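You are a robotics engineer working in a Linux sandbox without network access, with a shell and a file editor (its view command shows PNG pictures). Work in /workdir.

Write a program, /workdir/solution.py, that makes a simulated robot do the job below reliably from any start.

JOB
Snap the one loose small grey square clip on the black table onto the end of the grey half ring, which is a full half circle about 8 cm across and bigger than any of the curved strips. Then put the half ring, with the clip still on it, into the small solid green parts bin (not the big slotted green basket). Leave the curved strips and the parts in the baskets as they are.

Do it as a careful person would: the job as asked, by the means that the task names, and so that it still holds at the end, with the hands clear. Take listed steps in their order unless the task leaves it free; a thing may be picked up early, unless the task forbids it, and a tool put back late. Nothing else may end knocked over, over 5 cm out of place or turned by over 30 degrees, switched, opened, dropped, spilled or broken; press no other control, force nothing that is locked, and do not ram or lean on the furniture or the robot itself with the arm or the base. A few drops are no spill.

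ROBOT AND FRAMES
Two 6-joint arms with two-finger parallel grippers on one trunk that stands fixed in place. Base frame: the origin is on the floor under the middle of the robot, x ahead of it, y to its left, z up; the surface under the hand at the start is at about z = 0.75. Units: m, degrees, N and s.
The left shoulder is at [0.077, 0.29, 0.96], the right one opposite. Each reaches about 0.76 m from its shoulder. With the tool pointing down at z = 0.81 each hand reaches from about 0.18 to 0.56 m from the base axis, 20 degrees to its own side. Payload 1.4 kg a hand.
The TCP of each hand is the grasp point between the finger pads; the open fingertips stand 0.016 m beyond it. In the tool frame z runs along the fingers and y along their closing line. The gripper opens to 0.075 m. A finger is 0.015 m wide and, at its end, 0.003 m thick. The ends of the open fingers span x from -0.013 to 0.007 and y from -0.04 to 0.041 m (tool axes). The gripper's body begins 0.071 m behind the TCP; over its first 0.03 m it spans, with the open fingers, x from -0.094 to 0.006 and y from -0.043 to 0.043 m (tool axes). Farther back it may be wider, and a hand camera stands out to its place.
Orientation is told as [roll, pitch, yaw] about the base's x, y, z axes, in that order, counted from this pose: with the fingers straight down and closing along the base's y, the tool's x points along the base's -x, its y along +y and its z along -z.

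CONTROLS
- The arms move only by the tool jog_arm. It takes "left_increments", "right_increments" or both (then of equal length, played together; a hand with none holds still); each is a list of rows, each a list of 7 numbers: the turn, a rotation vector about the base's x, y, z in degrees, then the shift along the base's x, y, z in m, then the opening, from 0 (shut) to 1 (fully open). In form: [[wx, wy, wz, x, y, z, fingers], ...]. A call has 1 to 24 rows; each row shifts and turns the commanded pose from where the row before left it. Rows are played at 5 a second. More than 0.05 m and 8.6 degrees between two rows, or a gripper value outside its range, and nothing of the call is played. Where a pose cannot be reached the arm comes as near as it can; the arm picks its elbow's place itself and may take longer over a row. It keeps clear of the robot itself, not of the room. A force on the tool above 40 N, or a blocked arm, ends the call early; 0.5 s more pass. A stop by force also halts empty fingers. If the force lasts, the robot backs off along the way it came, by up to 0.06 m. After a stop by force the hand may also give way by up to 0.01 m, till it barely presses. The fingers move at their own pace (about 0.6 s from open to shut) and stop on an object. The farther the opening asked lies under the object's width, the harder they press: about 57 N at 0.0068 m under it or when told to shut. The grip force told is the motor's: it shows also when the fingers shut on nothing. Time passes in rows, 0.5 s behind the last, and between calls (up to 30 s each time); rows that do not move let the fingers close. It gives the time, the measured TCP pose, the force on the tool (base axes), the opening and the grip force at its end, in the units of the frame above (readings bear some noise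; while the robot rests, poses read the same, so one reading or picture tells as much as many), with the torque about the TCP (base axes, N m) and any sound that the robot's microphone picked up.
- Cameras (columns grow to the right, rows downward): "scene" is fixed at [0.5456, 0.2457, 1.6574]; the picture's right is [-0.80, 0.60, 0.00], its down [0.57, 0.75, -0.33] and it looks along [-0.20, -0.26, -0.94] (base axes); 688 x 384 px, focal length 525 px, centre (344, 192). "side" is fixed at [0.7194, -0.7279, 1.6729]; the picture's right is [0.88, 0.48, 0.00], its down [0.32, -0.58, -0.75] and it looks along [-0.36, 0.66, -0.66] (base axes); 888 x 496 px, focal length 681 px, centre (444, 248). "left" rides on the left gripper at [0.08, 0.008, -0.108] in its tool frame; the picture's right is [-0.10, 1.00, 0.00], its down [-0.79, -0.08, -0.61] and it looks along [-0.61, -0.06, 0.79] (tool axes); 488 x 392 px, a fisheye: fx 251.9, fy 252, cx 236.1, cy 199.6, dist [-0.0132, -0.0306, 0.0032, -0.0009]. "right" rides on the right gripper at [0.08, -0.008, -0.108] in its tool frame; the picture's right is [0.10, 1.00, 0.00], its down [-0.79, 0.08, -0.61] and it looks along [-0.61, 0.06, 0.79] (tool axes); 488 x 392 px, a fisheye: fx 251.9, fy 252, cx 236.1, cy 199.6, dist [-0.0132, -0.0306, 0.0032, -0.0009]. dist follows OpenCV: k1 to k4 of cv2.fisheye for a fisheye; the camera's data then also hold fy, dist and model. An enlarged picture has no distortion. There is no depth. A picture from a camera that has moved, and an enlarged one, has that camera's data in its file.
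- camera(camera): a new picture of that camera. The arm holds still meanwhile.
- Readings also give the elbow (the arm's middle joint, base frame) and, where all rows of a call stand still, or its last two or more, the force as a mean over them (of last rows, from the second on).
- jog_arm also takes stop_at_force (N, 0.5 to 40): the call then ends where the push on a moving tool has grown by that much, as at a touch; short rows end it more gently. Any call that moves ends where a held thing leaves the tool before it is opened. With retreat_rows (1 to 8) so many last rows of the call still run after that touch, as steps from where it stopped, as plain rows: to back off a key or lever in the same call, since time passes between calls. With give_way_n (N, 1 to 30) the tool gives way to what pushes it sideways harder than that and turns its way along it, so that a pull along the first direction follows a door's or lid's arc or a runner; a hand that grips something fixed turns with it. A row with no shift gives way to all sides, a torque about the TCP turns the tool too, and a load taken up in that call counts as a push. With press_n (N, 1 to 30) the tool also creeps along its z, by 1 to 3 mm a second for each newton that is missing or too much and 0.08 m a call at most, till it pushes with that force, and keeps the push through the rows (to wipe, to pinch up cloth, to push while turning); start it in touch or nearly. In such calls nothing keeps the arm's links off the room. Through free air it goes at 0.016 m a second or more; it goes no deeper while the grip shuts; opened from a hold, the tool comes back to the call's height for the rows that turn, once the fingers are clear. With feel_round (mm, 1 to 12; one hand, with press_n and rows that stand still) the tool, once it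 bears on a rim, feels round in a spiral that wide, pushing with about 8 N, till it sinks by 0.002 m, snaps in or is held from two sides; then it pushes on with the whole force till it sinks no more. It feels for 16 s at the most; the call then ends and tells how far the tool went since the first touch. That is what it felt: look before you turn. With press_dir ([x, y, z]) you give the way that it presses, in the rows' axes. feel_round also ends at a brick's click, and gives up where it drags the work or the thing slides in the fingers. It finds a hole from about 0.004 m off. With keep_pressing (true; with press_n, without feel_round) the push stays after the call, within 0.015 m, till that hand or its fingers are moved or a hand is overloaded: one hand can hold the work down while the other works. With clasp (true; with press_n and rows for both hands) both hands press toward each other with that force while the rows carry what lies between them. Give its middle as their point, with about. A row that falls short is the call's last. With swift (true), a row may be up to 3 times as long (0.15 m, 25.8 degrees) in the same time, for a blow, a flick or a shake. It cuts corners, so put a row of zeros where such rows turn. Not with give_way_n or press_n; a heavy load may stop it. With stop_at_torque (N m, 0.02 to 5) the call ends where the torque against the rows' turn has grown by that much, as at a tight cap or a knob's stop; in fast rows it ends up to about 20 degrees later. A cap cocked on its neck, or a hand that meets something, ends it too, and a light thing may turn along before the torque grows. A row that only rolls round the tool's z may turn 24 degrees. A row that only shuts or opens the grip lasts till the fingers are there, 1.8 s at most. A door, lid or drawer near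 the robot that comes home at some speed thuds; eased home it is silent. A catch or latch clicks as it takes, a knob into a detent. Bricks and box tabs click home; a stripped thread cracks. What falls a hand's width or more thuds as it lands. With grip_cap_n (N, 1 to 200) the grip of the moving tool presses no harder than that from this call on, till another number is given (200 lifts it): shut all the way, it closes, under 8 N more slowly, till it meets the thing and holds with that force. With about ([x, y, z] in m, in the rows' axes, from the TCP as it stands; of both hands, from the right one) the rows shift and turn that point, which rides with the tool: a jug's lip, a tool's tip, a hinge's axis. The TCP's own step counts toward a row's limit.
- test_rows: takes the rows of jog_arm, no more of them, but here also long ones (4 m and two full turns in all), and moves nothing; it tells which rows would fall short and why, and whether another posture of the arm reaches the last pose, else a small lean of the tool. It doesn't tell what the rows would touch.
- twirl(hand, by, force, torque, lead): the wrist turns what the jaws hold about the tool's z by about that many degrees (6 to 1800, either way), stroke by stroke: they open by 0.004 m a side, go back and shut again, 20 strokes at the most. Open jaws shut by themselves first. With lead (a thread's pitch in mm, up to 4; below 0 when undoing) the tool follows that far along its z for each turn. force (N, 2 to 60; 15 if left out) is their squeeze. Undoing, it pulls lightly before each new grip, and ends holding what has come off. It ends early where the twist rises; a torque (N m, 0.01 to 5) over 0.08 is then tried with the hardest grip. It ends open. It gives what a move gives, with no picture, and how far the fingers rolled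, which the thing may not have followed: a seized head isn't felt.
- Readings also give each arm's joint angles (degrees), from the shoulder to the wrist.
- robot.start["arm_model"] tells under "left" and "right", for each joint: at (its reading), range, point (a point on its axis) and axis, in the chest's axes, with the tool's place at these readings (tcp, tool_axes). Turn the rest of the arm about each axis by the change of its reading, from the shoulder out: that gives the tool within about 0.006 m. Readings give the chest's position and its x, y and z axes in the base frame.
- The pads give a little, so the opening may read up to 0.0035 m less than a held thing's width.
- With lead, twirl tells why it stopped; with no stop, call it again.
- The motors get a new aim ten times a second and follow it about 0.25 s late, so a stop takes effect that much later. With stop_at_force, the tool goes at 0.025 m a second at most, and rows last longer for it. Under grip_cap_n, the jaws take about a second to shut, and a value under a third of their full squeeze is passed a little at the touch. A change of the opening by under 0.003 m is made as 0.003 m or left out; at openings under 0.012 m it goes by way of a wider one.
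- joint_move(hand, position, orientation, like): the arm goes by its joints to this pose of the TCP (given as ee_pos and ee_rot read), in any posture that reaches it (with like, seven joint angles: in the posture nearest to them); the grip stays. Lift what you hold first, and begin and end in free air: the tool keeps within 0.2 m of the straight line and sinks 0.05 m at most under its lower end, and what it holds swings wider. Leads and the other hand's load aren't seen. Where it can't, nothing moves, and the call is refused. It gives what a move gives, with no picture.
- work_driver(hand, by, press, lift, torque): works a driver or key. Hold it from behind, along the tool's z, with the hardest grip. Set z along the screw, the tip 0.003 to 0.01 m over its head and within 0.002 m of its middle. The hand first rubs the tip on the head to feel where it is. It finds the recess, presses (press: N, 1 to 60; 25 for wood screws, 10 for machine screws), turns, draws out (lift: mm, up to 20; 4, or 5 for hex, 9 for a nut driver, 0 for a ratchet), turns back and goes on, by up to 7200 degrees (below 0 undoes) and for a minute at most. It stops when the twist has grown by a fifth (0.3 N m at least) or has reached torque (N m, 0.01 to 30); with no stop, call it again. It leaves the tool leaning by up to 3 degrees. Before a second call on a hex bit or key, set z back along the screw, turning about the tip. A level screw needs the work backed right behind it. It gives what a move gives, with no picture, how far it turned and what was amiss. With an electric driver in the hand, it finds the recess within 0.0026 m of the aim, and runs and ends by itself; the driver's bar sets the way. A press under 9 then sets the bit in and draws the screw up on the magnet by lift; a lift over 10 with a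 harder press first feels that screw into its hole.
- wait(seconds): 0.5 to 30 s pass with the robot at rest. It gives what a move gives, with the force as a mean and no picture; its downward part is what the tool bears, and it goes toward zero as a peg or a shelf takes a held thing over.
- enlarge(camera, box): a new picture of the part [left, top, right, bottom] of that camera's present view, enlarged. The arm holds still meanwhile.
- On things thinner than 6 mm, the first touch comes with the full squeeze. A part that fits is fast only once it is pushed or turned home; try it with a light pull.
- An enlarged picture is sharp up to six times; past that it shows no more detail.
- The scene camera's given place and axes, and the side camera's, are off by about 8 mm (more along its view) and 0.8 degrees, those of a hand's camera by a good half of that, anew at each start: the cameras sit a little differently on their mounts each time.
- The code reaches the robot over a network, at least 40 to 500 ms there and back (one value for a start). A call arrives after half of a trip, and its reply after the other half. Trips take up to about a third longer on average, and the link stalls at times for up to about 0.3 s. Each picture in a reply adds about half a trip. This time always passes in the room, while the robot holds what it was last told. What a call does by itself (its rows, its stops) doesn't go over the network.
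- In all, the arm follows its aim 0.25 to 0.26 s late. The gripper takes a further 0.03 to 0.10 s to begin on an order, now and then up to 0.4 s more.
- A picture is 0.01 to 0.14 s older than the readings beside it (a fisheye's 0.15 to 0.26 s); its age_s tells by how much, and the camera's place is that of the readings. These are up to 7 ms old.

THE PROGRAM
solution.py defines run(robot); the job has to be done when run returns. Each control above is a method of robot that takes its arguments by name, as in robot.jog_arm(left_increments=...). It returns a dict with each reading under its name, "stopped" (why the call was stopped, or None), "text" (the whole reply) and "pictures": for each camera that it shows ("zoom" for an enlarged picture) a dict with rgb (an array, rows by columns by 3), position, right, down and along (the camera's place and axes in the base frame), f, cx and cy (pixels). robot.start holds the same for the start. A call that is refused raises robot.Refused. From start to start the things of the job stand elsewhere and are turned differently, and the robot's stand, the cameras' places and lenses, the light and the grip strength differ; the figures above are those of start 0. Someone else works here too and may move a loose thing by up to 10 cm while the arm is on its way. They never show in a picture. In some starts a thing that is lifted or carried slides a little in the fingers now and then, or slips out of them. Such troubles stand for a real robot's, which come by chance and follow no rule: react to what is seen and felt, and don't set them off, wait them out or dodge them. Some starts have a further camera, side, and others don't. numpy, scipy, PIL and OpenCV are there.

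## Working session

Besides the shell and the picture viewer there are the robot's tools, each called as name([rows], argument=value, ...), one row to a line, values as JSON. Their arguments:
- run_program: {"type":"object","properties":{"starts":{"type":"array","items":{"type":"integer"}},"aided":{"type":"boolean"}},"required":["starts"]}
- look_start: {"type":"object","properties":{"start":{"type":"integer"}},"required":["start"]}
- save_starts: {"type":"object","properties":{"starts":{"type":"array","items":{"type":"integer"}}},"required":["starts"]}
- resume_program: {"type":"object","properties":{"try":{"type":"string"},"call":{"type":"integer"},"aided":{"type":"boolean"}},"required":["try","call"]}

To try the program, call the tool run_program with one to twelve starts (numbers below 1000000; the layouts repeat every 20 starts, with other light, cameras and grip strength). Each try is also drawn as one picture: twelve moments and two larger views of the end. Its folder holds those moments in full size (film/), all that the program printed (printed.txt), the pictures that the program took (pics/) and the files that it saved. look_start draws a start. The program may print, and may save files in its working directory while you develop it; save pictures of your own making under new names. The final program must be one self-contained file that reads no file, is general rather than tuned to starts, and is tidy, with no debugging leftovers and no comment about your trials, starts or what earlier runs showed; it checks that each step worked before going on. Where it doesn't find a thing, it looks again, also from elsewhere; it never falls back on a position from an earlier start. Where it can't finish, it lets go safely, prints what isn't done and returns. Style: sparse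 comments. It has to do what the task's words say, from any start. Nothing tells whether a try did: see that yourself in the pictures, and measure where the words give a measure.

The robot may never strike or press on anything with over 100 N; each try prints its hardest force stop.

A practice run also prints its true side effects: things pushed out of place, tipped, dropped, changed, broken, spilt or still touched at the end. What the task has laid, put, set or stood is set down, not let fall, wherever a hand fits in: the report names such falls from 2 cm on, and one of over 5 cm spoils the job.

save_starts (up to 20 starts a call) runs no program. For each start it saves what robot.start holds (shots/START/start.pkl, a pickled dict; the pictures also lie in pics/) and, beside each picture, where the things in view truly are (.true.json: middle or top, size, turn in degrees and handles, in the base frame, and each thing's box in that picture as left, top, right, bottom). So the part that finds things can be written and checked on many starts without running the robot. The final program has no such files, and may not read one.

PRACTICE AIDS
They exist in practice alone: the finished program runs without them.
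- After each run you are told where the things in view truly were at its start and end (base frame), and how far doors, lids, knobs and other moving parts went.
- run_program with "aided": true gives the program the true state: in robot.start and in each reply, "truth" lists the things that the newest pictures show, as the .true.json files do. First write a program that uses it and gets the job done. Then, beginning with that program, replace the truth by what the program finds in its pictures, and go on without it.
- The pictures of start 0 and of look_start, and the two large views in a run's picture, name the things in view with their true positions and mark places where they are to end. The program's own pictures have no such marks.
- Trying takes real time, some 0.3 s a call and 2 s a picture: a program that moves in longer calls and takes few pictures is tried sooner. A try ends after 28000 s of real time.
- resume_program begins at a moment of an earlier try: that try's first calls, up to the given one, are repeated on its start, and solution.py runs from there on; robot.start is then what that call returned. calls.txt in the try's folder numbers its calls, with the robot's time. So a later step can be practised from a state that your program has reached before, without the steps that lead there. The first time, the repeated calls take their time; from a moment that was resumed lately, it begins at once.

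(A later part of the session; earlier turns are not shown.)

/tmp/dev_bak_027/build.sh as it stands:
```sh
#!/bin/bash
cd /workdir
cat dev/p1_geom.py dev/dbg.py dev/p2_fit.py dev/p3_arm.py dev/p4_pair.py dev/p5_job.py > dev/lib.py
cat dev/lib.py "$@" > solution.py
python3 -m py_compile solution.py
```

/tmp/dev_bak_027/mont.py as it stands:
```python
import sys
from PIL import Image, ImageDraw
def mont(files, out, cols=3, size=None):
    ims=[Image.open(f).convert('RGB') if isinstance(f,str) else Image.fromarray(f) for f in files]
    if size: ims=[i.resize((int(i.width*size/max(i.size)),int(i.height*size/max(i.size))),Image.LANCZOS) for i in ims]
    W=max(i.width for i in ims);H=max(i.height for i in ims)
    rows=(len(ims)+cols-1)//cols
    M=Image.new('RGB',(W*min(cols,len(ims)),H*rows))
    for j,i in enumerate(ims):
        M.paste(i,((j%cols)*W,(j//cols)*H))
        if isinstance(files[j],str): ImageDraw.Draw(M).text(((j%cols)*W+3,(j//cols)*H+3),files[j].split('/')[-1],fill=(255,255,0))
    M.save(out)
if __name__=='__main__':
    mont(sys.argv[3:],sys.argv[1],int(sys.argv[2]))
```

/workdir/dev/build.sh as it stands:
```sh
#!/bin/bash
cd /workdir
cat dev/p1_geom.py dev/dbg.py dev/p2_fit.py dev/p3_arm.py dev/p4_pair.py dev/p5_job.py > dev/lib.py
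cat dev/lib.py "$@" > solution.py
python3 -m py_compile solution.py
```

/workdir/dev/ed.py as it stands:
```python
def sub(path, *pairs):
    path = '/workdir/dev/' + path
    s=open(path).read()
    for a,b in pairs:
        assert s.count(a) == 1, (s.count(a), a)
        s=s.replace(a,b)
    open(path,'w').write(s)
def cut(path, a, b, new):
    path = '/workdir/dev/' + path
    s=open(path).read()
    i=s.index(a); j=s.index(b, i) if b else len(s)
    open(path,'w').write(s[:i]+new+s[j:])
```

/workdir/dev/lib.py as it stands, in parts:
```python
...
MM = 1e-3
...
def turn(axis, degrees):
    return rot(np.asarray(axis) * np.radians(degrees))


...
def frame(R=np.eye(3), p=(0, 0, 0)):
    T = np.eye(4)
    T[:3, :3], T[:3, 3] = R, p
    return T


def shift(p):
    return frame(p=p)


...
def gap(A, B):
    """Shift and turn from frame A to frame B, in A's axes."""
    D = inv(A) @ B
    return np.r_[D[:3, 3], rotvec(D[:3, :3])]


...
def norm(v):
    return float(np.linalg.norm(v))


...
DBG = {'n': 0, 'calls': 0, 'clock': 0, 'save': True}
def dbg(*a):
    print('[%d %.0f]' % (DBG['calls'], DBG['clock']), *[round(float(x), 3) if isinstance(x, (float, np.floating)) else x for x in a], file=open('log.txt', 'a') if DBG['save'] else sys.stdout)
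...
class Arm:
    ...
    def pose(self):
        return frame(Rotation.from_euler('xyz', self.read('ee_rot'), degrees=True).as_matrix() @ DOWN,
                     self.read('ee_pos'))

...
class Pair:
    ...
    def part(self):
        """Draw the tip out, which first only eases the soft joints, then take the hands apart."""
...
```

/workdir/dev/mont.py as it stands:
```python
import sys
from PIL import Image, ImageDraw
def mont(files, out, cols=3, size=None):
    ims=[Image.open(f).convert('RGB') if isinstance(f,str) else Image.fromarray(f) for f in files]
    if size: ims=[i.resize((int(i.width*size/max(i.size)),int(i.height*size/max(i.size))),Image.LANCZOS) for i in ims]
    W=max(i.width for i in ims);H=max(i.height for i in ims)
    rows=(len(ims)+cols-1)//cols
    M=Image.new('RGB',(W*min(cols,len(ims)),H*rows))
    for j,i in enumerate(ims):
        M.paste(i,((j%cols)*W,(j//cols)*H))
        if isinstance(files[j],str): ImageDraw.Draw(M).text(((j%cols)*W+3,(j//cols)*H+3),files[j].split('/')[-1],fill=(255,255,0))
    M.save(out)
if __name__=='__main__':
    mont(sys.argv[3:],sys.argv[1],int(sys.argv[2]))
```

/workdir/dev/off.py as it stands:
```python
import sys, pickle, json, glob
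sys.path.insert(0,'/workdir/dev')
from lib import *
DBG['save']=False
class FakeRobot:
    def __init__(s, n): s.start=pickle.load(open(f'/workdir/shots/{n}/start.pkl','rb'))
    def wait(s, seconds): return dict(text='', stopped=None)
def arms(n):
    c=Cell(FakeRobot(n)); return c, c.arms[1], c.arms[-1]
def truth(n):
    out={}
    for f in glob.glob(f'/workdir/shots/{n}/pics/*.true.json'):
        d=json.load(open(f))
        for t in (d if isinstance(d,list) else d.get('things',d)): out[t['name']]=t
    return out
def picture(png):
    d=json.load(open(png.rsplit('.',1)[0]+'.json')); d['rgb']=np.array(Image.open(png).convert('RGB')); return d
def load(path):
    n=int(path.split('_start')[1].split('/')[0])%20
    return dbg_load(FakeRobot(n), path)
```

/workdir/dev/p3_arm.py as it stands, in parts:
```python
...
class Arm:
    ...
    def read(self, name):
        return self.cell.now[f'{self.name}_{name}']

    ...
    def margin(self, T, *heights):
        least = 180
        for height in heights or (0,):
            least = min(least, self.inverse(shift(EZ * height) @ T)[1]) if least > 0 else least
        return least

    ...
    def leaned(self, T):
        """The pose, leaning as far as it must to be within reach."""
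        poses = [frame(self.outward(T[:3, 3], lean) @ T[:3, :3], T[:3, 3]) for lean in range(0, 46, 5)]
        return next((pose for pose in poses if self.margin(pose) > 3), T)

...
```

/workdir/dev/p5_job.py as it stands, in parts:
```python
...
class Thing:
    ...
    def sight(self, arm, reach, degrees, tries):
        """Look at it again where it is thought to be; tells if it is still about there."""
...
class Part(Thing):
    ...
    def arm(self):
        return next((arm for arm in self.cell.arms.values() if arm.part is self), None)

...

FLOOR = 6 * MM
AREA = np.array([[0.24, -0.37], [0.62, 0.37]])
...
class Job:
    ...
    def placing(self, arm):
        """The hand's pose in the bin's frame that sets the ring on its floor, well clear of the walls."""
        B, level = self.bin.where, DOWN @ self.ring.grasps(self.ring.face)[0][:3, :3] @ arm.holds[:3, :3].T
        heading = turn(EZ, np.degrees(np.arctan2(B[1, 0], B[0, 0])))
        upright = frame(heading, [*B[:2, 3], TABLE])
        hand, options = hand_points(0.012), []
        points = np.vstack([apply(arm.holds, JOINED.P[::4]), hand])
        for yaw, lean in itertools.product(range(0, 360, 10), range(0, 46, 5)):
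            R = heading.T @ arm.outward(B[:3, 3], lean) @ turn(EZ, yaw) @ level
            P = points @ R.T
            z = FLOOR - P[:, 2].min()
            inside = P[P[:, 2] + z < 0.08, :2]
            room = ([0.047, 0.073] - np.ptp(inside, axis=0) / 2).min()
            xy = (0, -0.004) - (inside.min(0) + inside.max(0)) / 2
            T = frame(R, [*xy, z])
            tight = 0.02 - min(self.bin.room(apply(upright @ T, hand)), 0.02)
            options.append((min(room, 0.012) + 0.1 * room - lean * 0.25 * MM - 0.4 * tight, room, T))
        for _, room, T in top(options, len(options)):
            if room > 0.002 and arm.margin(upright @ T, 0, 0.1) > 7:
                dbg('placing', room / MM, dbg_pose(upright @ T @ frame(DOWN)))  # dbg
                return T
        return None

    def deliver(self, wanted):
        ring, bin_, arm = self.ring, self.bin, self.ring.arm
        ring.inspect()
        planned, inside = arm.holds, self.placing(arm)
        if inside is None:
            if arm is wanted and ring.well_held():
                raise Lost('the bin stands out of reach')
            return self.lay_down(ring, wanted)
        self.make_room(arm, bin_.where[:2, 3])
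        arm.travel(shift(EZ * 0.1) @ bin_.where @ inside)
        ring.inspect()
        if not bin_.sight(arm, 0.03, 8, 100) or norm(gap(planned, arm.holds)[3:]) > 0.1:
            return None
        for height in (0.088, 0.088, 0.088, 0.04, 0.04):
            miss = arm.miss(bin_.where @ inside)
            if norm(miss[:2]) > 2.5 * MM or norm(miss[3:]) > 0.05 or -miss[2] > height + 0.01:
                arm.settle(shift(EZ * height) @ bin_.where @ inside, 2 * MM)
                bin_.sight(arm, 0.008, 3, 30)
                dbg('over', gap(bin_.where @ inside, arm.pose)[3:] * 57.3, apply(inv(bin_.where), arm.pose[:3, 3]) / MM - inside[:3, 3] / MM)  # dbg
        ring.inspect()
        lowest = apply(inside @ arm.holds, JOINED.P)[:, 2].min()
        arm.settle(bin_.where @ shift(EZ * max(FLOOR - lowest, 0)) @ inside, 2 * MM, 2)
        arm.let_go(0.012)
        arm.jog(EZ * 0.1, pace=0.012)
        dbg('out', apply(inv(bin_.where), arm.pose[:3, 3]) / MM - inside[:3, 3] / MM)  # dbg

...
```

```bash
cd /workdir/runs; grep -c "out of reach" 035_*/log.txt 040_*/log.txt | grep -v ":0"; for s in 32 35 37 29 30; do echo "== $s"; sed -n '/placing/,$p' 040_start$s/log.txt | grep -E "placing|sight bin|over|out |in bin|held|search bin|CLEAR" | cut -c1-170; grep "search bin" 040_start$s/log.txt | head -1; done
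```

```text
035_start21/log.txt:1
040_start21/log.txt:1
040_start32/log.txt:4
040_start36/log.txt:9
== 32
[128 141] placing 13.321 [540.41 219.23 776.9 ] mm [-2.17 -5.86 41.25] deg
[133 150] held ring 0.714 [-0.05  0.1  -0.  ] mm [-0.   -0.01  0.05] deg opening 2.4
[134 150] sight bin 0.708 [-2.91  9.07 -1.01] mm [-0.03  0.46  0.18] deg
[139 156] sight bin 0.657 [-0.05  7.22  3.19] mm [ 0.05  0.01 -0.3 ] deg
[139 156] over [ 0.42 -0.52 -0.32] [ 1.02 -8.61 86.38]
[140 157] TEXT left hand out of reach, approached as far as the arm can: row 1 (row 1: joint 4 at its end (1 is at the shoulder); short by 0.004 m and 1.0 degrees)
[141 158] TEXT left hand out of reach, approached as far as the arm can: row 1 (row 1: joint 4 at its end (1 is at the shoulder); short by 0.004 m and 1.0 degrees)
[142 159] TEXT left hand out of reach, approached as far as the arm can: row 1 (row 1: joint 4 at its end (1 is at the shoulder); short by 0.009 m and 2.0 degrees)
[143 160] TEXT left hand out of reach, approached as far as the arm can: row 1 (row 1: joint 4 at its end (1 is at the shoulder); short by 0.009 m and 0.0 degrees)
[144 160] sight bin 0.477 [ 0.32 -0.17  4.06] mm [ 2.52  1.03 -0.21] deg
[144 160] over [ 0.34 -0.24 -0.42] [-1.5   2.45 97.3 ]
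[149 163] sight bin 0.624 [  4.13 -11.74 -10.45] mm [-3.64 -1.61  0.15] deg
[149 163] over [ 2.7  -3.19  0.23] [-0.19  4.65 99.31]
[149 163] CLEAR ['left'] 3 hands 259@2 (266..259) table 41 bin -29 [array([0.56, 0.21, 0.87])] [array([0.55, 0.22, 0.81])]
[154 167] sight bin 0.602 [-4.83  5.79  3.59] mm [ 1.27  0.66 -0.14] deg
[154 167] over [-0.99  1.42 -0.27] [ 6.25 -8.47 33.89]
[157 169] sight bin 0.556 [-3.39  3.95 -1.24] mm [ 1.27  1.22 -0.55] deg
[157 169] over [-0.56  1.73 -0.64] [ 2.84 -2.9  40.67]
[158 169] held ring 0.698 [-0.12  0.21 -0.02] mm [-0.14 -0.14 -0.11] deg opening 2.4
[161 174] CLEAR ['left'] 9 hands 263@0 (263..278) table 20 bin -50 [array([0.56, 0.22, 0.78])] [array([0.56, 0.22, 0.88])]
[162 177] out [ 1.2  -9.08 83.34]
[170 184] search bin 3 0.655 [541.74 235.98 746.06] mm [  -3.89    1.44 -113.59] deg
[170 184] in bin [-36.02   5.03   5.06] mm [-84.54 -25.96  32.72] deg [-0.86  0.09  2.18]
[12 14] search bin 2 0.719 [543.07 235.55 745.22] mm [  -3.63    1.59 -113.67] deg
== 35
[110 120] placing 12.029 [521.28 255.01 775.55] mm [-0.71 -7.32  9.21] deg
[114 127] held ring 0.724 [-0.51  1.52 -0.4 ] mm [-1.69 -0.96 -0.67] deg opening 1.6
[115 127] sight bin 0.655 [ 3.89  2.1  -5.39] mm [ 1.3  -0.67 -0.26] deg
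[120 133] sight bin 0.602 [-0.6  -0.43  1.02] mm [0.77 0.28 0.45] deg
[120 133] over [ 0.75 -0.28  0.37] [ 2.76  2.57 87.64]
[120 133] CLEAR ['left'] 3 hands 309@2 (314..309) table 41 bin -29 [array([0.52, 0.26, 0.86])] [array([0.52, 0.26, 0.81])]
[123 135] sight bin 0.64 [-0.63  2.81  2.02] mm [-5.21 -0.1  -2.36] deg
[123 135] over [-5.04  1.51 -1.49] [ 2.97 -9.27 36.68]
[126 137] sight bin 0.64 [1.89 0.14 1.07] mm [ 0.21 -0.21  0.28] deg
[126 137] over [0.01 0.23 0.3 ] [-0.55 -1.79 38.48]
[127 137] held ring 0.69 [ 0.   -0.03 -0.13] mm [-0.14 -0.11 -0.07] deg opening 1.6
[130 141] CLEAR ['left'] 9 hands 323@2 (323..331) table 17 bin -53 [array([0.52, 0.26, 0.77])] [array([0.52, 0.26, 0.87])]
[131 144] out [-2.46 -3.45 84.58]
[139 150] search bin 3 0.786 [528.08 275.97 747.32] mm [-1.42 -1.65 27.98] deg
[139 150] in bin [37.86  2.56  2.76] mm [ -40.72   98.27 -101.11] deg [2.27 2.38 1.47]
[13 14] search bin 2 0.781 [526.73 273.91 746.89] mm [-1.23 -1.58 27.61] deg
== 37
[136 183] placing 11.737 [529.95 168.32 776.54] mm [-2.81 -7.03 21.06] deg
[140 191] held ring 0.633 [-0.36  0.63  0.39] mm [ 0.57 -0.38 -0.51] deg opening 2.0
[141 191] sight bin 0.663 [ 3.92 -1.46 -3.33] mm [-1.52 -1.32 -0.99] deg
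[145 198] sight bin 0.594 [ 0.4  -1.33  0.68] mm [-0.32  0.05 -0.47] deg
[145 198] over [-0.49 -0.07 -0.29] [-0.55 -1.42 85.78]
[145 198] CLEAR ['left'] 3 hands 223@2 (228..223) table 41 bin -27 [array([0.53, 0.17, 0.86])] [array([0.53, 0.17, 0.81])]
[148 201] sight bin 0.623 [ 2.67  0.95 -0.69] mm [-0.81 -0.12 -0.64] deg
[148 201] over [-0.66  0.53 -0.3 ] [-4.15 -2.85 40.22]
[150 203] sight bin 0.631 [ 0.56  0.52 -0.24] mm [-0.28 -0.09  0.03] deg
[150 203] over [-0.37  0.31  0.08] [-1.68 -3.42 39.72]
[151 203] held ring 0.591 [ 0.33 -0.46 -0.51] mm [-0.69  0.2   0.07] deg opening 2.0
[154 209] CLEAR ['left'] 9 hands 228@1 (228..241) table 18 bin -53 [array([0.54, 0.17, 0.77])] [array([0.54, 0.17, 0.87])]
[155 211] out [-5.12  0.8  80.18]
[162 218] search bin 3 0.774 [531.42 188.28 744.94] mm [-0.58  1.94 33.74] deg
[162 218] in bin [38.49 -1.15  4.84] mm [-42.9   95.36 -98.38] deg [ 3.01 -3.79  3.13]
[12 16] search bin 2 0.788 [531.86 187.11 744.59] mm [-0.6   1.82 33.02] deg
== 29
[107 151] placing 15.031 [509.62 233.84 777.24] mm [-2.23 -5.03 59.98] deg
[107 151] CLEAR ['left'] 4 hands 35@2 (48..40) table 51 bin 121 [array([ 0.3 , -0.01,  0.82])] [array([ 0.3 , -0.01,  0.9 ])]
[111 160] held ring 0.716 [ 0.13 -0.51 -0.34] mm [-0.49  0.33  0.64] deg opening 2.2
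[112 160] sight bin 0.51 [ 2.19 -1.74  1.2 ] mm [-0.79 -1.34 -0.02] deg
[117 168] sight bin 0.449 [-1.93  6.59  2.7 ] mm [ 3.05  0.83 -0.53] deg
[117 168] over [-0.06  3.38 -0.88] [ 2.32 -1.58 81.86]
[119 169] sight bin 0.484 [ 6.43 -7.49 -0.42] mm [-2.54 -4.83  0.29] deg
[119 169] over [-4.24 -2.27  0.53] [ 5.65  6.82 87.98]
[121 171] sight bin 0.508 [-0.15  2.71 -0.15] mm [ 1.92 -0.13 -0.52] deg
[121 171] over [-0.7   1.11 -0.19] [ 9.93  2.4  87.46]
[121 171] CLEAR ['left'] 3 hands 247@2 (253..247) table 45 bin -29 [array([0.51, 0.23, 0.87])] [array([0.51, 0.23, 0.82])]
[126 176] sight bin 0.468 [-2.18 -1.99 -1.52] mm [-0.86 -0.62  0.07] deg
[126 176] over [-0.52 -0.99  0.2 ] [ 7.09  2.65 39.4 ]
[129 179] sight bin 0.487 [0.32 0.71 0.56] mm [-0.1  -0.48  0.3 ] deg
[129 179] over [-0.76 -0.2   0.56] [ 4.63  0.62 37.33]
[130 179] held ring 0.648 [-0.03  0.15 -0.12] mm [-0.2  -0.21 -0.36] deg opening 2.2
[133 185] CLEAR ['left'] 9 hands 247@0 (247..262) table 22 bin -52 [array([0.51, 0.23, 0.78])] [array([0.51, 0.23, 0.88])]
[134 188] out [ 7.13 -1.09 84.36]
[142 197] search bin 3 0.715 [507.76 244.98 749.97] mm [  0.68  -1.46 -36.01] deg
[142 197] in bin [-19.73  23.82   3.45] mm [-87.26  14.21 -11.25] deg [-3.01 -7.58  1.72]
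[11 16] search bin 2 0.653 [507.09 248.69 750.89] mm [  0.46  -1.05 -36.04] deg
== 30
[122 171] placing 11.275 [499.46 281.47 776.14] mm [-2.16 -6.66 22.98] deg
[122 171] CLEAR ['left'] 5 hands 40@3 (58..45) table 38 bin 107 [array([ 0.31, -0.01,  0.82])] [array([ 0.31, -0.01,  0.9 ])]
[126 180] held ring 0.789 [-0.03  0.07 -0.06] mm [-0.1  -0.07 -0.03] deg opening 2.5
[127 180] sight bin 0.74 [-1.35  0.66  2.34] mm [-0.02  3.27 -0.25] deg
[130 186] sight bin 0.711 [ 0.48 -0.23 -2.82] mm [-0.31 -0.95 -0.03] deg
[130 186] over [ 0.73  0.6  -0.07] [-2.02 -1.73 90.49]
[130 186] CLEAR ['left'] 3 hands 312@2 (318..312) table 44 bin -29 [array([0.5 , 0.28, 0.87])] [array([0.5 , 0.28, 0.82])]
[135 192] sight bin 0.666 [-1.73  1.16  2.63] mm [-0.66  1.17 -0.36] deg
[135 192] over [-1.51  0.58 -0.18] [-0.44 -1.09 36.44]
[136 192] held ring 0.695 [-0.01  0.09 -0.03] mm [-0.09 -0.03 -0.1 ] deg opening 2.5
[139 198] CLEAR ['left'] 9 hands 310@0 (310..322) table 21 bin -54 [array([0.5 , 0.28, 0.78])] [array([0.5 , 0.28, 0.88])]
[140 201] out [-5.4   4.88 85.09]
[147 208] search bin 3 0.788 [491.8  283.04 752.87] mm [ 0.76 -0.54 95.25] deg
[147 208] in bin [ 27.82 -37.1    3.17] mm [ -11.35 -117.43  125.74] deg [ 8.08 -7.51  1.3 ]
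[14 19] search bin 2 0.832 [492.82 285.54 752.72] mm [ 0.53 -0.68 95.34] deg
```

```bash
cd /workdir/dev; cat > r.py <<'E'


def run(robot):
    r = robot.start
    print(r['clock'], r['left_ee_pos'], r['left_ee_rot'], r['left_joint angles'], r['left_contact_force'])
    robot.camera(camera='scene'); robot.camera(camera='left')
E
cd ..; dev/build.sh dev/r.py; sed -n '108,135p' runs/040_start35/calls.txt | tr '\n' ';'
```

```text
108 117.5 s jog_arm;109 119.5 s jog_arm;110 119.6 s enlarge;111 121.9 s jog_arm;112 126.0 s jog_arm;113 126.7 s jog_arm;114 126.8 s enlarge;115 127.7 s enlarge;116 130.3 s jog_arm;117 131.1 s jog_arm;118 131.8 s jog_arm;119 132.6 s jog_arm;120 132.7 s enlarge;121 134.1 s jog_arm;122 134.8 s jog_arm;123 134.9 s enlarge;124 135.9 s jog_arm;125 136.6 s jog_arm;126 136.7 s enlarge;127 137.0 s enlarge;128 138.8 s jog_arm;129 139.5 s jog_arm;130 141.3 s jog_arm;131 143.7 s jog_arm;132 145.2 s jog_arm;133 145.9 s jog_arm;134 146.0 s enlarge;135 146.5 s enlarge;
```

resume_program(try="040_start35", call=113)

```text
start 35: the program ran to its end; ended at 127 s after 2 calls; force stops 0; side effects: half ring is still touched; picture: runs/043_start35/film.png
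truly, at the start (base frame, m): half ring middle [0.402, 0.025, 0.754], turned -103.0 degrees; green spare bin middle [0.521, 0.279, 0.787], turned 26.0 degrees; grey clip middle [0.377, -0.12, 0.752], turned -90.0 degrees; counter key middle [0.429, -0.24, 0.808], slid to -0.0 (shut 0.0, open 0.006); tally counter middle [0.425, -0.24, 0.773], turned -90.0 degrees; reset knob middle [0.427, -0.269, 0.78], turned to -0.0 degrees (shut 0.0, open 360.0)
truly, at the end (base frame, m): half ring middle [0.514, 0.275, 0.864], turned 145.0 degrees; green spare bin middle [0.521, 0.279, 0.787], turned 26.0 degrees; grey clip middle [0.551, 0.284, 0.863], turned 129.0 degrees; counter key middle [0.429, -0.24, 0.808], slid to -0.0 (shut 0.0, open 0.006); tally counter middle [0.425, -0.24, 0.773], turned -90.0 degrees; reset knob middle [0.427, -0.269, 0.78], turned to -0.0 degrees (shut 0.0, open 360.0); long curved strip middle [0.729, 0.21, 0.765], turned 91.0 degrees; curved strip middle [0.727, 0.196, 0.76], turned 69.0 degrees; short curved strip middle [0.722, 0.168, 0.756], turned 145.0 degrees; curved strip middle [0.682, 0.091, 0.751], turned -147.0 degrees; curved strip middle [0.744, 0.182, 0.757], turned -173.0 degrees; short curved strip middle [0.754, 0.236, 0.757], turned 77.0 degrees; white sachet middle [0.753, 0.292, 0.754]; curved strip middle [0.751, 0.177, 0.762], turned -126.0 degrees; short curved strip middle [0.729, 0.133, 0.754], turned 159.0 degrees; curved strip middle [0.741, 0.15, 0.754], turned -151.0 degrees
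truly, parts that move: counter key slides from 0 (shut) to 6 (open) mm: -0 at the start, -0 to -0 on the way, -0 at the end; reset knob turns from 0 (shut) to 360 (open) degrees: -0 at the start, -0 to -0 on the way, -0 at the end; parts scale tare button slides from 0 (shut) to 2 (open) mm: -0 at the start, -0 to -0 on the way, -0 at the end
126.7 [0.5202, 0.2545, 0.8763] [-2.3, -8.7, 9.4] [4.3, 47.7, 0.0, 60.0, 63.2, 89.8, 13.6] [-11.2, 1.1, -1.7]
```

resume_program(try="040_start35", call=129)

```text
start 35: the program ran to its end; ended at 140 s after 2 calls; force stops 0; side effects: half ring is still touched; picture: runs/044_start35/film.png
truly, at the start (base frame, m): half ring middle [0.402, 0.025, 0.754], turned -103.0 degrees; green spare bin middle [0.521, 0.279, 0.787], turned 26.0 degrees; grey clip middle [0.377, -0.12, 0.752], turned -90.0 degrees; counter key middle [0.429, -0.24, 0.808], slid to -0.0 (shut 0.0, open 0.006); tally counter middle [0.425, -0.24, 0.773], turned -90.0 degrees; reset knob middle [0.427, -0.269, 0.78], turned to -0.0 degrees (shut 0.0, open 360.0)
truly, at the end (base frame, m): half ring middle [0.515, 0.283, 0.761], turned -68.0 degrees; green spare bin middle [0.521, 0.279, 0.788], turned 26.0 degrees; grey clip middle [0.552, 0.291, 0.761], turned -52.0 degrees; counter key middle [0.429, -0.24, 0.808], slid to -0.0 (shut 0.0, open 0.006); tally counter middle [0.425, -0.24, 0.773], turned -90.0 degrees; reset knob middle [0.427, -0.269, 0.78], turned to -0.0 degrees (shut 0.0, open 360.0); long curved strip middle [0.729, 0.21, 0.765], turned 91.0 degrees; curved strip middle [0.727, 0.196, 0.76], turned 69.0 degrees; short curved strip middle [0.722, 0.168, 0.756], turned 145.0 degrees; curved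 strip middle [0.744, 0.182, 0.757], turned -173.0 degrees; curved strip middle [0.682, 0.091, 0.751], turned -147.0 degrees; short curved strip middle [0.754, 0.236, 0.757], turned 77.0 degrees; white sachet middle [0.753, 0.292, 0.754]; curved strip middle [0.751, 0.177, 0.762], turned -126.0 degrees; short curved strip middle [0.729, 0.133, 0.754], turned 159.0 degrees; curved strip middle [0.741, 0.15, 0.754], turned -151.0 degrees
truly, parts that move: counter key slides from 0 (shut) to 6 (open) mm: -0 at the start, -0 to -0 on the way, -0 at the end; reset knob turns from 0 (shut) to 360 (open) degrees: -0 at the start, -0 to -0 on the way, -0 at the end
139.5 [0.5203, 0.2631, 0.775] [-5.1, -10.3, 7.9] [2.5, 52.1, 0.0, 76.0, 40.8, 86.8, 10.2] [-0.4, 0.5, 1.5]
```

resume_program(try="040_start35", call=130)

```text
start 35: the program ran to its end; ended at 142 s after 2 calls; force stops 0; side effects: spare bin is still touched; picture: runs/045_start35/film.png
truly, at the start (base frame, m): half ring middle [0.402, 0.025, 0.754], turned -103.0 degrees; green spare bin middle [0.521, 0.279, 0.787], turned 26.0 degrees; grey clip middle [0.377, -0.12, 0.752], turned -90.0 degrees; counter key middle [0.429, -0.24, 0.808], slid to -0.0 (shut 0.0, open 0.006); tally counter middle [0.425, -0.24, 0.773], turned -90.0 degrees; reset knob middle [0.427, -0.269, 0.78], turned to -0.0 degrees (shut 0.0, open 360.0)
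truly, at the end (base frame, m): half ring middle [0.516, 0.286, 0.759], turned 29.0 degrees; green spare bin middle [0.522, 0.282, 0.787], turned 27.0 degrees; grey clip middle [0.553, 0.294, 0.762], turned 23.0 degrees; counter key middle [0.429, -0.24, 0.808], slid to -0.0 (shut 0.0, open 0.006); tally counter middle [0.425, -0.24, 0.773], turned -90.0 degrees; reset knob middle [0.427, -0.269, 0.78], turned to -0.0 degrees (shut 0.0, open 360.0); long curved strip middle [0.729, 0.21, 0.765], turned 91.0 degrees; curved strip middle [0.727, 0.196, 0.76], turned 69.0 degrees; short curved strip middle [0.722, 0.168, 0.756], turned 145.0 degrees; curved strip middle [0.744, 0.182, 0.757], turned -173.0 degrees; curved strip middle [0.682, 0.091, 0.751], turned -147.0 degrees; short curved strip middle [0.754, 0.236, 0.757], turned 77.0 degrees; white sachet middle [0.753, 0.292, 0.754]; curved strip middle [0.751, 0.177, 0.762], turned -126.0 degrees; short curved strip middle [0.729, 0.133, 0.754], turned 159.0 degrees; curved strip middle [0.741, 0.15, 0.754], turned -151.0 degrees
truly, parts that move: counter key slides from 0 (shut) to 6 (open) mm: -0 at the start, -0 to -0 on the way, -0 at the end; reset knob turns from 0 (shut) to 360 (open) degrees: -0 at the start, -0 to -0 on the way, -0 at the end
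141.3 [0.5217, 0.2627, 0.7739] [-5.3, -10.8, 7.8] [2.5, 52.0, 0.0, 76.4, 40.0, 86.7, 10.1] [3.0, 0.2, 1.6]
```

```bash
cd /workdir/runs/044_start35; ls pics; python3 -c "
import sys; sys.path.insert(0,'/workdir/dev')
from mont import mont
from PIL import Image
import glob, numpy as np
s=Image.open(sorted(glob.glob('pics/*scene.png'))[-1]).crop((340,220,560,384)).resize((660,492),Image.LANCZOS)
mont([np.array(s.convert('RGB')), sorted(glob.glob('pics/*left.png'))[-1]],'/tmp/m.png',2)"
```

```text
154_scene.json
154_scene.png
155_left.json
155_left.png
```

View /tmp/m.png

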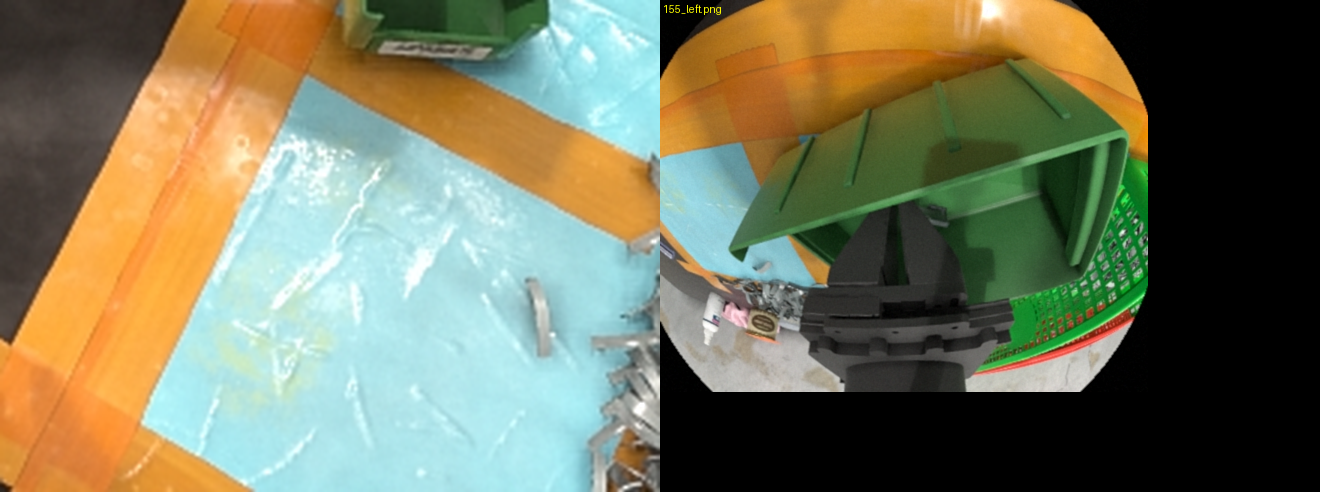

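```bash
cd /workdir/dev; cat > /tmp/e.py <<'E'
import sys; sys.path.insert(0,'/workdir/dev')
from ed import *
sub('p5_job.py',
("FLOOR = 6 * MM", "FLOOR = 7 * MM"),
("            if room > 0.002 and arm.margin(upright @ T, 0, 0.1) > 7:", "            if room > 0.002 and arm.margin(B @ T, 0, 0.1) > 11:"),
("""        if not bin_.sight(arm, 0.03, 8, 100) or norm(gap(planned, arm.holds)[3:]) > 0.1:
            return None
""", """        if not bin_.sight(arm, 0.03, 8, 100) or norm(gap(planned, arm.holds)[3:]) > 0.1:
            return None
        if arm.margin(bin_.where @ inside, 0, 0.09) < 5:
            return None
"""))
sub('p3_arm.py', ("if self.margin(pose) > 3), T)", "if self.margin(pose) > 6), T)"))
E
python3 /tmp/e.py; ./build.sh
cat > t25.py <<'E'
from off import *
import time
for d in sorted(glob.glob('/workdir/runs/040_*')+glob.glob('/workdir/runs/035_*')):
    run=os.path.basename(d)
    log=open(d+'/log.txt').read().split('\n')
    call=int([l for l in log if 'placing' in l][0][1:].split()[0])
    states=sorted(int(f.split('state')[1][:-4]) for f in glob.glob(d+'/state*.pkl'))
    st=max(s for s in states if s<call)
    job,pair=load(f'{run}/state{st}.pkl'); arm=job.ring.arm
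    print(run, [l for l in log if 'placing' in l][0].split(']',1)[1]); t=time.time()
    T=job.placing(arm); print('     margin', arm.margin(job.bin.where@T,0,0.1), round(time.time()-t,1))
E
python3 t25.py
```

```text
035_start20  placing 13.998 [543.   161.08 779.75] mm [-3.5  -2.05 91.5 ] deg
[122 0] placing 14.186 [543.15 161.25 780.27] mm [-3.95 -2.54 91.48] deg
     margin 14.409583666692402 0.1
035_start21  placing 10.958 [504.53 309.14 776.62] mm [  9.44  -8.48 104.05] deg
[124 0] placing 10.958 [504.41 309.7  777.21] mm [  9.2   -8.61 104.36] deg
     margin 15.516207765761353 0.3
035_start22  placing 14.594 [563.29 228.79 781.41] mm [-4.76 -9.97 39.48] deg
[109 0] placing 14.699 [563.24 228.76 782.39] mm [-4.66 -9.57 39.67] deg
     margin 16.66487075376472 0.1
035_start23  placing 14.949 [521.74 128.96 780.83] mm [-4.2  -4.   82.83] deg
[145 0] placing 13.303 [521.15 129.57 777.54] mm [-0.47 -1.14 83.25] deg
     margin 18.737974764337373 0.1
035_start24  placing 11.464 [538.77 220.76 775.98] mm [ -2.93  -3.54 -62.11] deg
[119 0] placing 15.936 [560.28 212.18 777.67] mm [-2.41 -8.83 48.07] deg
     margin 19.834974371934457 0.1
035_start25  placing 15.234 [581.89 189.56 783.91] mm [ -4.53 -15.04  11.08] deg
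[129 0] placing 14.144 [578.46 188.15 779.74] mm [ -3.22 -10.54   1.36] deg
     margin 12.10442506690554 0.2
035_start26  placing 15.674 [479.03 260.34 776.99] mm [-2.59 -6.46 42.33] deg
[130 0] placing 15.734 [478.94 260.37 777.85] mm [-2.57 -6.27 42.04] deg
     margin 32.91818230276708 0.2
035_start27  placing 12.309 [535.67 204.82 780.47] mm [ -4.59 -10.83  29.5 ] deg
[128 0] placing 11.214 [541.04 210.18 777.75] mm [-3.03 -5.95 49.71] deg
     margin 12.034600639597038 0.2
035_start28  placing 14.237 [523.01 203.2  778.24] mm [   4.26   -6.02 -108.47] deg
[327 0] placing 14.353 [523.03 203.21 779.09] mm [   4.52   -6.23 -108.42] deg
     margin 26.88333451700047 0.0
035_start31  placing 13.209 [557.36 168.3  782.02] mm [-5.73 -9.95 42.51] deg
[135 0] placing 13.209 [557.4  168.49 782.72] mm [-6.07 -9.34 42.48] deg
     margin 16.747674564620073 0.2
040_start21  placing 11.322 [489.3  309.88 776.91] mm [ -6.45 -10.7  -55.03] deg
[139 0] placing 10.96 [504.34 309.45 777.24] mm [ 10.37  -9.37 104.71] deg
     margin 14.56976194414891 0.2
040_start28  placing 14.801 [512.   161.04 777.4 ] mm [-1.32 -1.83 74.41] deg
[148 0] placing 14.881 [514.43 163.64 779.31] mm [-4.67 -4.62 79.96] deg
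     margin 26.825717828028832 0.0
040_start29  placing 15.031 [509.62 233.84 777.24] mm [-2.23 -5.03 59.98] deg
[107 0] placing 15.257 [510.03 234.12 777.64] mm [-2.97 -5.36 60.27] deg
     margin 27.772817724091997 0.1
040_start30  placing 11.275 [499.46 281.47 776.14] mm [-2.16 -6.66 22.98] deg
[122 0] placing 13.932 [501.99 275.95 777.39] mm [-2.61 -6.37 32.97] deg
     margin 26.003501036017887 0.2
040_start32  placing 13.321 [540.41 219.23 776.9 ] mm [-2.17 -5.86 41.25] deg
[128 0] placing 13.419 [541.12 218.81 782.34] mm [-4.74 -9.94 41.37] deg
     margin 16.900842708237533 0.1
040_start33  placing 15.549 [491.17 224.91 779.08] mm [-4.31 -4.43 89.8 ] deg
[117 0] placing 15.654 [491.22 224.81 779.97] mm [-4.8  -4.37 89.82] deg
     margin 24.395713406161263 0.1
040_start34  placing 12.571 [519.07 185.   776.11] mm [-0.   -2.54 30.44] deg
[159 0] placing 12.571 [520.9  183.76 776.94] mm [-0.31 -2.17 30.46] deg
     margin 12.077235303204029 0.0
040_start35  placing 12.029 [521.28 255.01 775.55] mm [-0.71 -7.32  9.21] deg
[110 0] placing 12.043 [521.39 255.03 776.46] mm [-0.94 -7.01  9.22] deg
     margin 24.488653975276605 0.1
040_start36  placing 12.181 [543.64 243.92 775.63] mm [-2.27 -6.39 29.92] deg
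[166 0] placing 17.071 [545.82 240.17 780.8 ] mm [ -4.49 -10.86  29.69] deg
     margin 14.971723851790994 0.2
040_start37  placing 11.737 [529.95 168.32 776.54] mm [-2.81 -7.03 21.06] deg
[136 0] placing 11.737 [530.08 168.4  777.29] mm [-3.06 -6.77 20.91] deg
     margin 11.753758720695734 0.1
```

```bash
cd /workdir/dev; cat > fault.py <<'E'


FAULTS = {0: ('clip', 'line_up'), 1: ('clip', 'join'), 2: ('ring', 'line_up'), 3: ('ring', 'join'), 4: ('ring', 'deliver'),
          5: ('move ring', 'pick'), 6: ('move clip', 'pick'), 7: ('clip', 'enter'), 8: ('ring', 'enter'), 9: ('ring', 'over')}
FAULT = FAULTS[int(os.getcwd().split('start')[-1].split('/')[0]) % 10] if 'start' in os.getcwd() else None
plain_run = run


def lose(job, name):
    arm = getattr(job, name).arm
    dbg('TROUBLE injected: lose', name, arm.pose[:3, 3])
    job.cell.robot.jog_arm(**{arm.name + '_increments': [[0] * 6 + [0.35]] * 5 + [[0] * 7] * 5})


def once(cls, method, action):
    plain = getattr(cls, method)
    def wrapped(self, *a):
        if action(self, *a) is not False:
            setattr(cls, method, plain)
        return plain(self, *a)
    setattr(cls, method, wrapped)


def run(robot):
    what, when = FAULT
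    print('FAULT', FAULT)
    if what.startswith('move'):
        def stale(job, part, arm, grasp):
            if part.name != what[5:]:
                return False
            part.where = shift([-0.07, 0.06 * (1 if part.name == 'ring' else -0.3), 0]) @ part.where @ frame(turn(part.up, 20))
            dbg('TROUBLE injected: stale', part.name)
        once(Job, 'pick', stale)
    elif when == 'over':
        once(Bin, 'sight', lambda *a: lose(DBG['job'], what))
    else:
        once(Job if hasattr(Job, when) else Pair, when, lambda *a: lose(DBG['job'], what))
    plain_run(robot)
E
cd ..; dev/build.sh dev/fault.py; cat > /tmp/cwd.txt <<'E'
E
grep -n "getcwd\|cwd" dev/r2.py dev/e*.py | head -3
```

```text
(no output)
```

run_program(starts=[0,1])

```text
start 0: the program ran to its end; ended at 257 s after 212 calls; force stops 0; side effects: none; picture: runs/046_start0/film.png
truly, at the start (base frame, m): half ring middle [0.402, -0.025, 0.754], turned -103.0 degrees; green spare bin middle [0.527, 0.166, 0.787], turned -178.0 degrees; grey clip middle [0.377, -0.17, 0.752], turned -90.0 degrees; counter key middle [0.429, -0.29, 0.808], slid to -0.0 (shut 0.0, open 0.006); tally counter middle [0.425, -0.29, 0.773], turned -90.0 degrees; reset knob middle [0.427, -0.319, 0.78], turned to -0.0 degrees (shut 0.0, open 360.0)
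truly, at the end (base frame, m): half ring middle [0.518, 0.158, 0.759], turned 113.0 degrees; green spare bin middle [0.527, 0.166, 0.787], turned -178.0 degrees; counter key middle [0.429, -0.29, 0.808], slid to -0.0 (shut 0.0, open 0.006); tally counter middle [0.425, -0.29, 0.773], turned -90.0 degrees; reset knob middle [0.427, -0.319, 0.78], turned to -0.0 degrees (shut 0.0, open 360.0); grey clip middle [0.513, 0.196, 0.762], turned 107.0 degrees; parts scale tare button middle [0.414, -0.523, 0.769], slid to -0.0 (shut 0.0, open 0.002); parts scale middle [0.5, -0.468, 0.759], turned -90.0 degrees; small screwdriver middle [0.666, -0.235, 0.757], turned -140.0 degrees
truly, parts that move: counter key slides from 0 (shut) to 6 (open) mm: -0 at the start, -0 to -0 on the way, -0 at the end; reset knob turns from 0 (shut) to 360 (open) degrees: -0 at the start, -0 to -0 on the way, -0 at the end; parts scale tare button slides from 0 (shut) to 2 (open) mm: -0 at the start, -0 to -0 on the way, -0 at the end
FAULT ('clip', 'line_up')
Trying again: the clip slipped out of the fingers.
Done: the half ring lies in the bin with the clip on its end.

start 1: the program ran to its end; ended at 276 s after 219 calls; force stops 0; side effects: none; picture: runs/046_start1/film.png
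truly, at the start (base frame, m): half ring middle [0.402, 0.025, 0.754], turned -103.0 degrees; green spare bin middle [0.489, 0.311, 0.787], turned 112.0 degrees; grey clip middle [0.377, -0.12, 0.752], turned -90.0 degrees; counter key middle [0.429, -0.24, 0.808], slid to -0.0 (shut 0.0, open 0.006); tally counter middle [0.425, -0.24, 0.773], turned -90.0 degrees; reset knob middle [0.427, -0.269, 0.78], turned to -0.0 degrees (shut 0.0, open 360.0)
truly, at the end (base frame, m): half ring middle [0.507, 0.322, 0.759], turned -29.0 degrees; green spare bin middle [0.489, 0.311, 0.787], turned 112.0 degrees; counter key middle [0.429, -0.24, 0.808], slid to -0.0 (shut 0.0, open 0.006); reset knob middle [0.427, -0.269, 0.78], turned to -0.0 degrees (shut 0.0, open 360.0); tally counter middle [0.425, -0.24, 0.773], turned -90.0 degrees; grey clip middle [0.533, 0.295, 0.762], turned -33.0 degrees; parts scale tare button middle [0.414, -0.473, 0.769], slid to -0.0 (shut 0.0, open 0.002); parts scale middle [0.5, -0.418, 0.759], turned -90.0 degrees; small screwdriver middle [0.666, -0.185, 0.757], turned -140.0 degrees
truly, parts that move: counter key slides from 0 (shut) to 6 (open) mm: -0 at the start, -0 to -0 on the way, -0 at the end; reset knob turns from 0 (shut) to 360 (open) degrees: -0 at the start, -0 to -0 on the way, -0 at the end; parts scale tare button slides from 0 (shut) to 2 (open) mm: -0 at the start, -0 to -0 on the way, -0 at the end
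FAULT ('clip', 'join')
Trying again: the clip slipped out of the fingers.
Trying again: the ring's tip and the clip cannot be made out.
Done: the half ring lies in the bin with the clip on its end.
```

```bash
cd /workdir/runs; for s in 0 1; do echo == $s; sed -n '/injected/,$p' 046_start$s/log.txt | grep -vE "sight|over|slide|mouth" | cut -c1-190 | head -42; done
```

```text
== 0
[82 105] TROUBLE injected: lose clip [ 0.34 -0.04  0.83]
[83 105] held ring 0.771 [-0.09  0.3  -0.15] mm [-0.6  -0.19 -0.1 ] deg opening 2.3
[83 105] CLEAR ['left'] 3 hands 26@2 (35..26) table 34 bin 128 [array([0.25, 0.04, 0.84])] [array([ 0.26, -0.01,  0.82])]
[85 110] held clip 0.147 [-0.88 -5.15  2.4 ] mm [  3.74 -21.53  -3.96] deg opening 0.0
[85 110] CLEAR ['left'] 7 hands 35@0 (35..80) table 47 bin 131 [array([ 0.26, -0.01,  0.83])] [array([0.26, 0.04, 0.89])]
[87 115] TROUBLE the clip slipped out of the fingers
[94 124] search clip 1 0.823 [289.8  -52.85 753.78] mm [   7.73  -13.14 -124.57] deg
[94 124] posts 0 1.0
[111 144] touch 11.405 [10.5 12.3 12.7 12.8]
[112 144] at [-1.44  1.35  1.18] mm [ 0.42 -0.16  0.28] deg
[115 148] held clip 0.655 [-1.78  0.07  0.63] mm [ 0.05  0.06 -0.04] deg opening 13.4
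[115 148] meeting 0.08
[121 159] held ring 0.763 [-0.07  0.32 -0.16] mm [-0.54 -0.22 -0.28] deg opening 2.3
[121 159] CLEAR ['left'] 3 hands 25@2 (31..25) table 34 bin 128 [array([0.26, 0.04, 0.84])] [array([ 0.26, -0.01,  0.82])]
[125 163] held clip 0.614 [ 0.08 -0.01  0.13] mm [-0.3  -0.42  0.13] deg opening 13.4
[126 163] held ring 0.743 [-0.01  0.07 -0.06] mm [-0.15 -0.09 -0.03] deg opening 2.3
[128 163] pair [0.68 0.91 0.54 0.76] X [29.94  2.75  6.98] mm [ 1.34 -5.48 -6.71] deg 
[132 167] pair [0.65 0.95 0.66 0.74] X [ 19.98  -0.76 -10.58] mm [-0.22  1.93  0.57] deg 
[138 171] pair [0.65 0.84 0.66 0.71] X [13.13 -0.61 -2.75] mm [-0.2   2.26  0.35] deg 
[141 174] pair [0.66 0.9  0.66 0.75] X [14.42  0.6  -6.5 ] mm [-0.36  2.23  0.1 ] deg 
[144 177] pair [0.64 0.92 0.65 0.68] X [ 9.57  0.34 -3.12] mm [-0.28  2.18  0.06] deg 
[147 180] pair [0.65 0.87 0.66 0.69] X [ 9.47  0.22 -3.84] mm [-0.32  1.97 -0.  ] deg 
[150 183] pair [0.64 0.93 0.67 0.69] X [ 9.81  0.56 -2.27] mm [-0.19  1.51 -0.22] deg 
[153 186] pair [0.64 0.79 0.66 0.74] X [ 8.91 -1.58 -1.47] mm [-0.23  1.55 -0.02] deg 
[156 188] pair [0.67 0.78 0.63 0.69] X [ 8.99 -1.36 -2.85] mm [-0.08  1.75 -0.08] deg 
[159 191] pair [0.64 0.94 0.64 0.69] X [10.46  0.15 -2.89] mm [-0.31  1.6   0.02] deg 
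[162 194] pair [0.63 0.89 0.61 0.68] X [ 3.43 -0.05  0.23] mm [-0.71  1.53 -0.5 ] deg 
[162 194] attempt 3.434 -0.053 0.232 error [-1.46 -0.65  0.58] aside -0.5
[165 196] pair [0.61 0.87 0.65 0.68] X [-1.26 -0.25  0.36] mm [-1.2   1.55 -0.59] deg 
[168 198] pair [0.56 0.84 0.62 0.68] X [-3.66 -0.29  0.32] mm [-0.68  0.84 -0.56] deg 
[169 202] TEXT heard: snap
[169 202] press 16 True
[171 205] CLEAR ['right'] 7 hands 3@0 (3..67) table 59 bin 124 [array([ 0.34, -0.04,  0.83])] [array([ 0.34, -0.11,  0.87])]
[173 207] held ring 0.657 [-0.28  0.74  0.36] mm [ 0.43 -0.24 -0.51] deg opening 2.3
[173 207] placing 14.204 [547.77 165.87 780.36] mm [-3.37 -3.96 89.41] deg
[179 218] held ring 0.697 [ 0.24 -0.21 -0.3 ] mm [-0.58  0.24  0.14] deg opening 2.3
[185 224] CLEAR ['left'] 3 hands 208@0 (208..210) table 46 bin -28 [array([0.54, 0.15, 0.87])] [array([0.54, 0.16, 0.82])]
[195 231] held ring 0.708 [-0.09  0.26  0.02] mm [-0.16 -0.11  0.03] deg opening 2.3
[198 236] CLEAR ['left'] 9 hands 201@3 (203..205) table 19 bin -52 [array([0.54, 0.16, 0.78])] [array([0.54, 0.16, 0.87])]
[199 239] out [ 4.26 -6.88 83.19]
[204 244] clip on 0.6
[204 244] search ring 2 0.658 [512.77 202.27 762.39] mm [-82.57  21.27 -18.1 ] deg
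== 1
[80 107] TROUBLE injected: lose clip [ 0.37 -0.12  0.78]
[80 107] meeting 0.08
[82 113] held clip 0.135 [ 1.84  8.58 -0.04] mm [-1.52 32.01  2.96] deg opening 0.0
[82 113] TROUBLE the clip slipped out of the fingers
[86 117] search clip 2 0.828 [ 370.93 -112.61  756.74] mm [   6.01    1.75 -172.82] deg
[86 117] posts 59 0.096
[101 134] touch 13.284 [11.3 13.5 14.5 14.8 14.9]
[102 134] at [2.28 0.65 0.71] mm [-0.32  0.01 -0.39] deg
[105 138] held clip 0.778 [2.41 0.16 0.76] mm [-0.2  -0.07 -0.32] deg opening 13.4
[105 138] meeting 0.08
[110 147] held ring 0.818 [-0.48  2.57 -1.  ] mm [-3.51 -1.34 -1.58] deg opening 2.0
[110 147] CLEAR ['left'] 3 hands 26@2 (34..26) table 39 bin 163 [array([0.26, 0.03, 0.84])] [array([ 0.26, -0.01,  0.83])]
[115 152] held clip 0.623 [-0.13 -0.06 -0.18] mm [-0.51 -0.27  0.39] deg opening 13.4
[116 152] held ring 0.756 [-0.44  1.66 -0.73] mm [-2.37 -1.12 -0.98] deg opening 1.8
[118 152] pair [0.7  0.57 0.5  0.76] X [35.08  5.23 -0.01] mm [3.58 5.19 5.3 ] deg 
[122 157] pair [0.71 0.46 0.52 0.74] X [23.   -0.69 -9.81] mm [-2.67  1.49  0.58] deg 
[123 157] held clip 0.678 [0.07 0.13 0.26] mm [ 1.53  0.13 -0.89] deg opening 13.4
[124 157] held ring 0.781 [-0.75 -0.87 -1.04] mm [-0.83 -1.53  0.98] deg opening 1.8
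[126 157] pair [0.7  0.78 0.09 0.81] X [27.   -0.41  0.31] mm [-1.06 22.28 -0.21] deg 
[127 162] CLEAR ['left'] 7 hands 31@0 (31..70) table 49 bin 152 [array([ 0.26, -0.  ,  0.83])] [array([0.27, 0.05, 0.89])]
[129 166] TROUBLE the ring's tip and the clip cannot be made out
[129 166] meeting 0.08
[135 176] held ring 0.76 [-1.06  2.76 -0.18] mm [-1.81 -1.97 -1.68] deg opening 1.6
[135 176] CLEAR ['left'] 3 hands 26@2 (34..26) table 35 bin 163 [array([0.26, 0.04, 0.84])] [array([ 0.27, -0.01,  0.82])]
[139 180] held clip 0.659 [ 0.   -0.02  0.02] mm [0.07 0.1  0.03] deg opening 13.4
[140 180] held ring 0.699 [-0.02 -0.06 -0.01] mm [-0.   -0.02 -0.01] deg opening 1.6
[142 180] pair [0.66 0.71 0.76 0.71] X [36.34  2.15 -1.18] mm [-2.67  3.34  8.78] deg SLID [3.69 0.43]
[146 185] pair [0.69 0.81 0.77 0.65] X [22.62  1.92 -9.56] mm [-0.83  0.3   0.88] deg SLID [3.88 2.01]
[150 188] pair [0.7  0.86 0.77 0.61] X [13.91 -0.46 -4.9 ] mm [0.3  3.24 0.11] deg 
[153 190] pair [0.68 0.86 0.77 0.63] X [10.33 -0.49 -1.36] mm [ 0.13  3.89 -0.  ] deg 
[156 194] pair [0.68 0.88 0.72 0.63] X [ 7.   -0.18  1.5 ] mm [-0.16  3.62 -1.09] deg 
[156 194] attempt 6.998 -0.181 1.495 error [-1.33 -0.01 -0.95] aside -0.5
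[159 196] pair [0.69 0.87 0.77 0.64] X [11.35 -1.43  0.33] mm [ 0.15  3.74 -0.43] deg 
[162 199] pair [0.69 0.88 0.76 0.58] X [ 9.8  -0.63 -4.07] mm [ 0.16  2.45 -0.05] deg 
[165 202] pair [0.69 0.9  0.75 0.64] X [ 8.55 -0.51 -3.02] mm [-0.02  2.43 -0.09] deg 
[168 206] pair [0.67 0.87 0.73 0.66] X [ 4.36 -0.39  0.22] mm [-0.06  1.94 -0.73] deg 
[168 206] attempt 4.358 -0.388 0.216 error [0.45 0.1  0.71] aside -0.409
[171 208] pair [0.66 0.87 0.71 0.7 ] X [ 0.3  -0.1   0.26] mm [-0.38  1.49 -1.02] deg 
[174 209] pair [0.62 0.86 0.71 0.7 ] X [-1.57 -0.25  0.16] mm [ 0.18  1.09 -1.16] deg 
[177 211] pair [0.61 0.85 0.71 0.7 ] X [-3.3  -0.3   0.11] mm [ 0.2   0.21 -0.73] deg 
[178 216] TEXT heard: snap
[178 216] press 16 True
```

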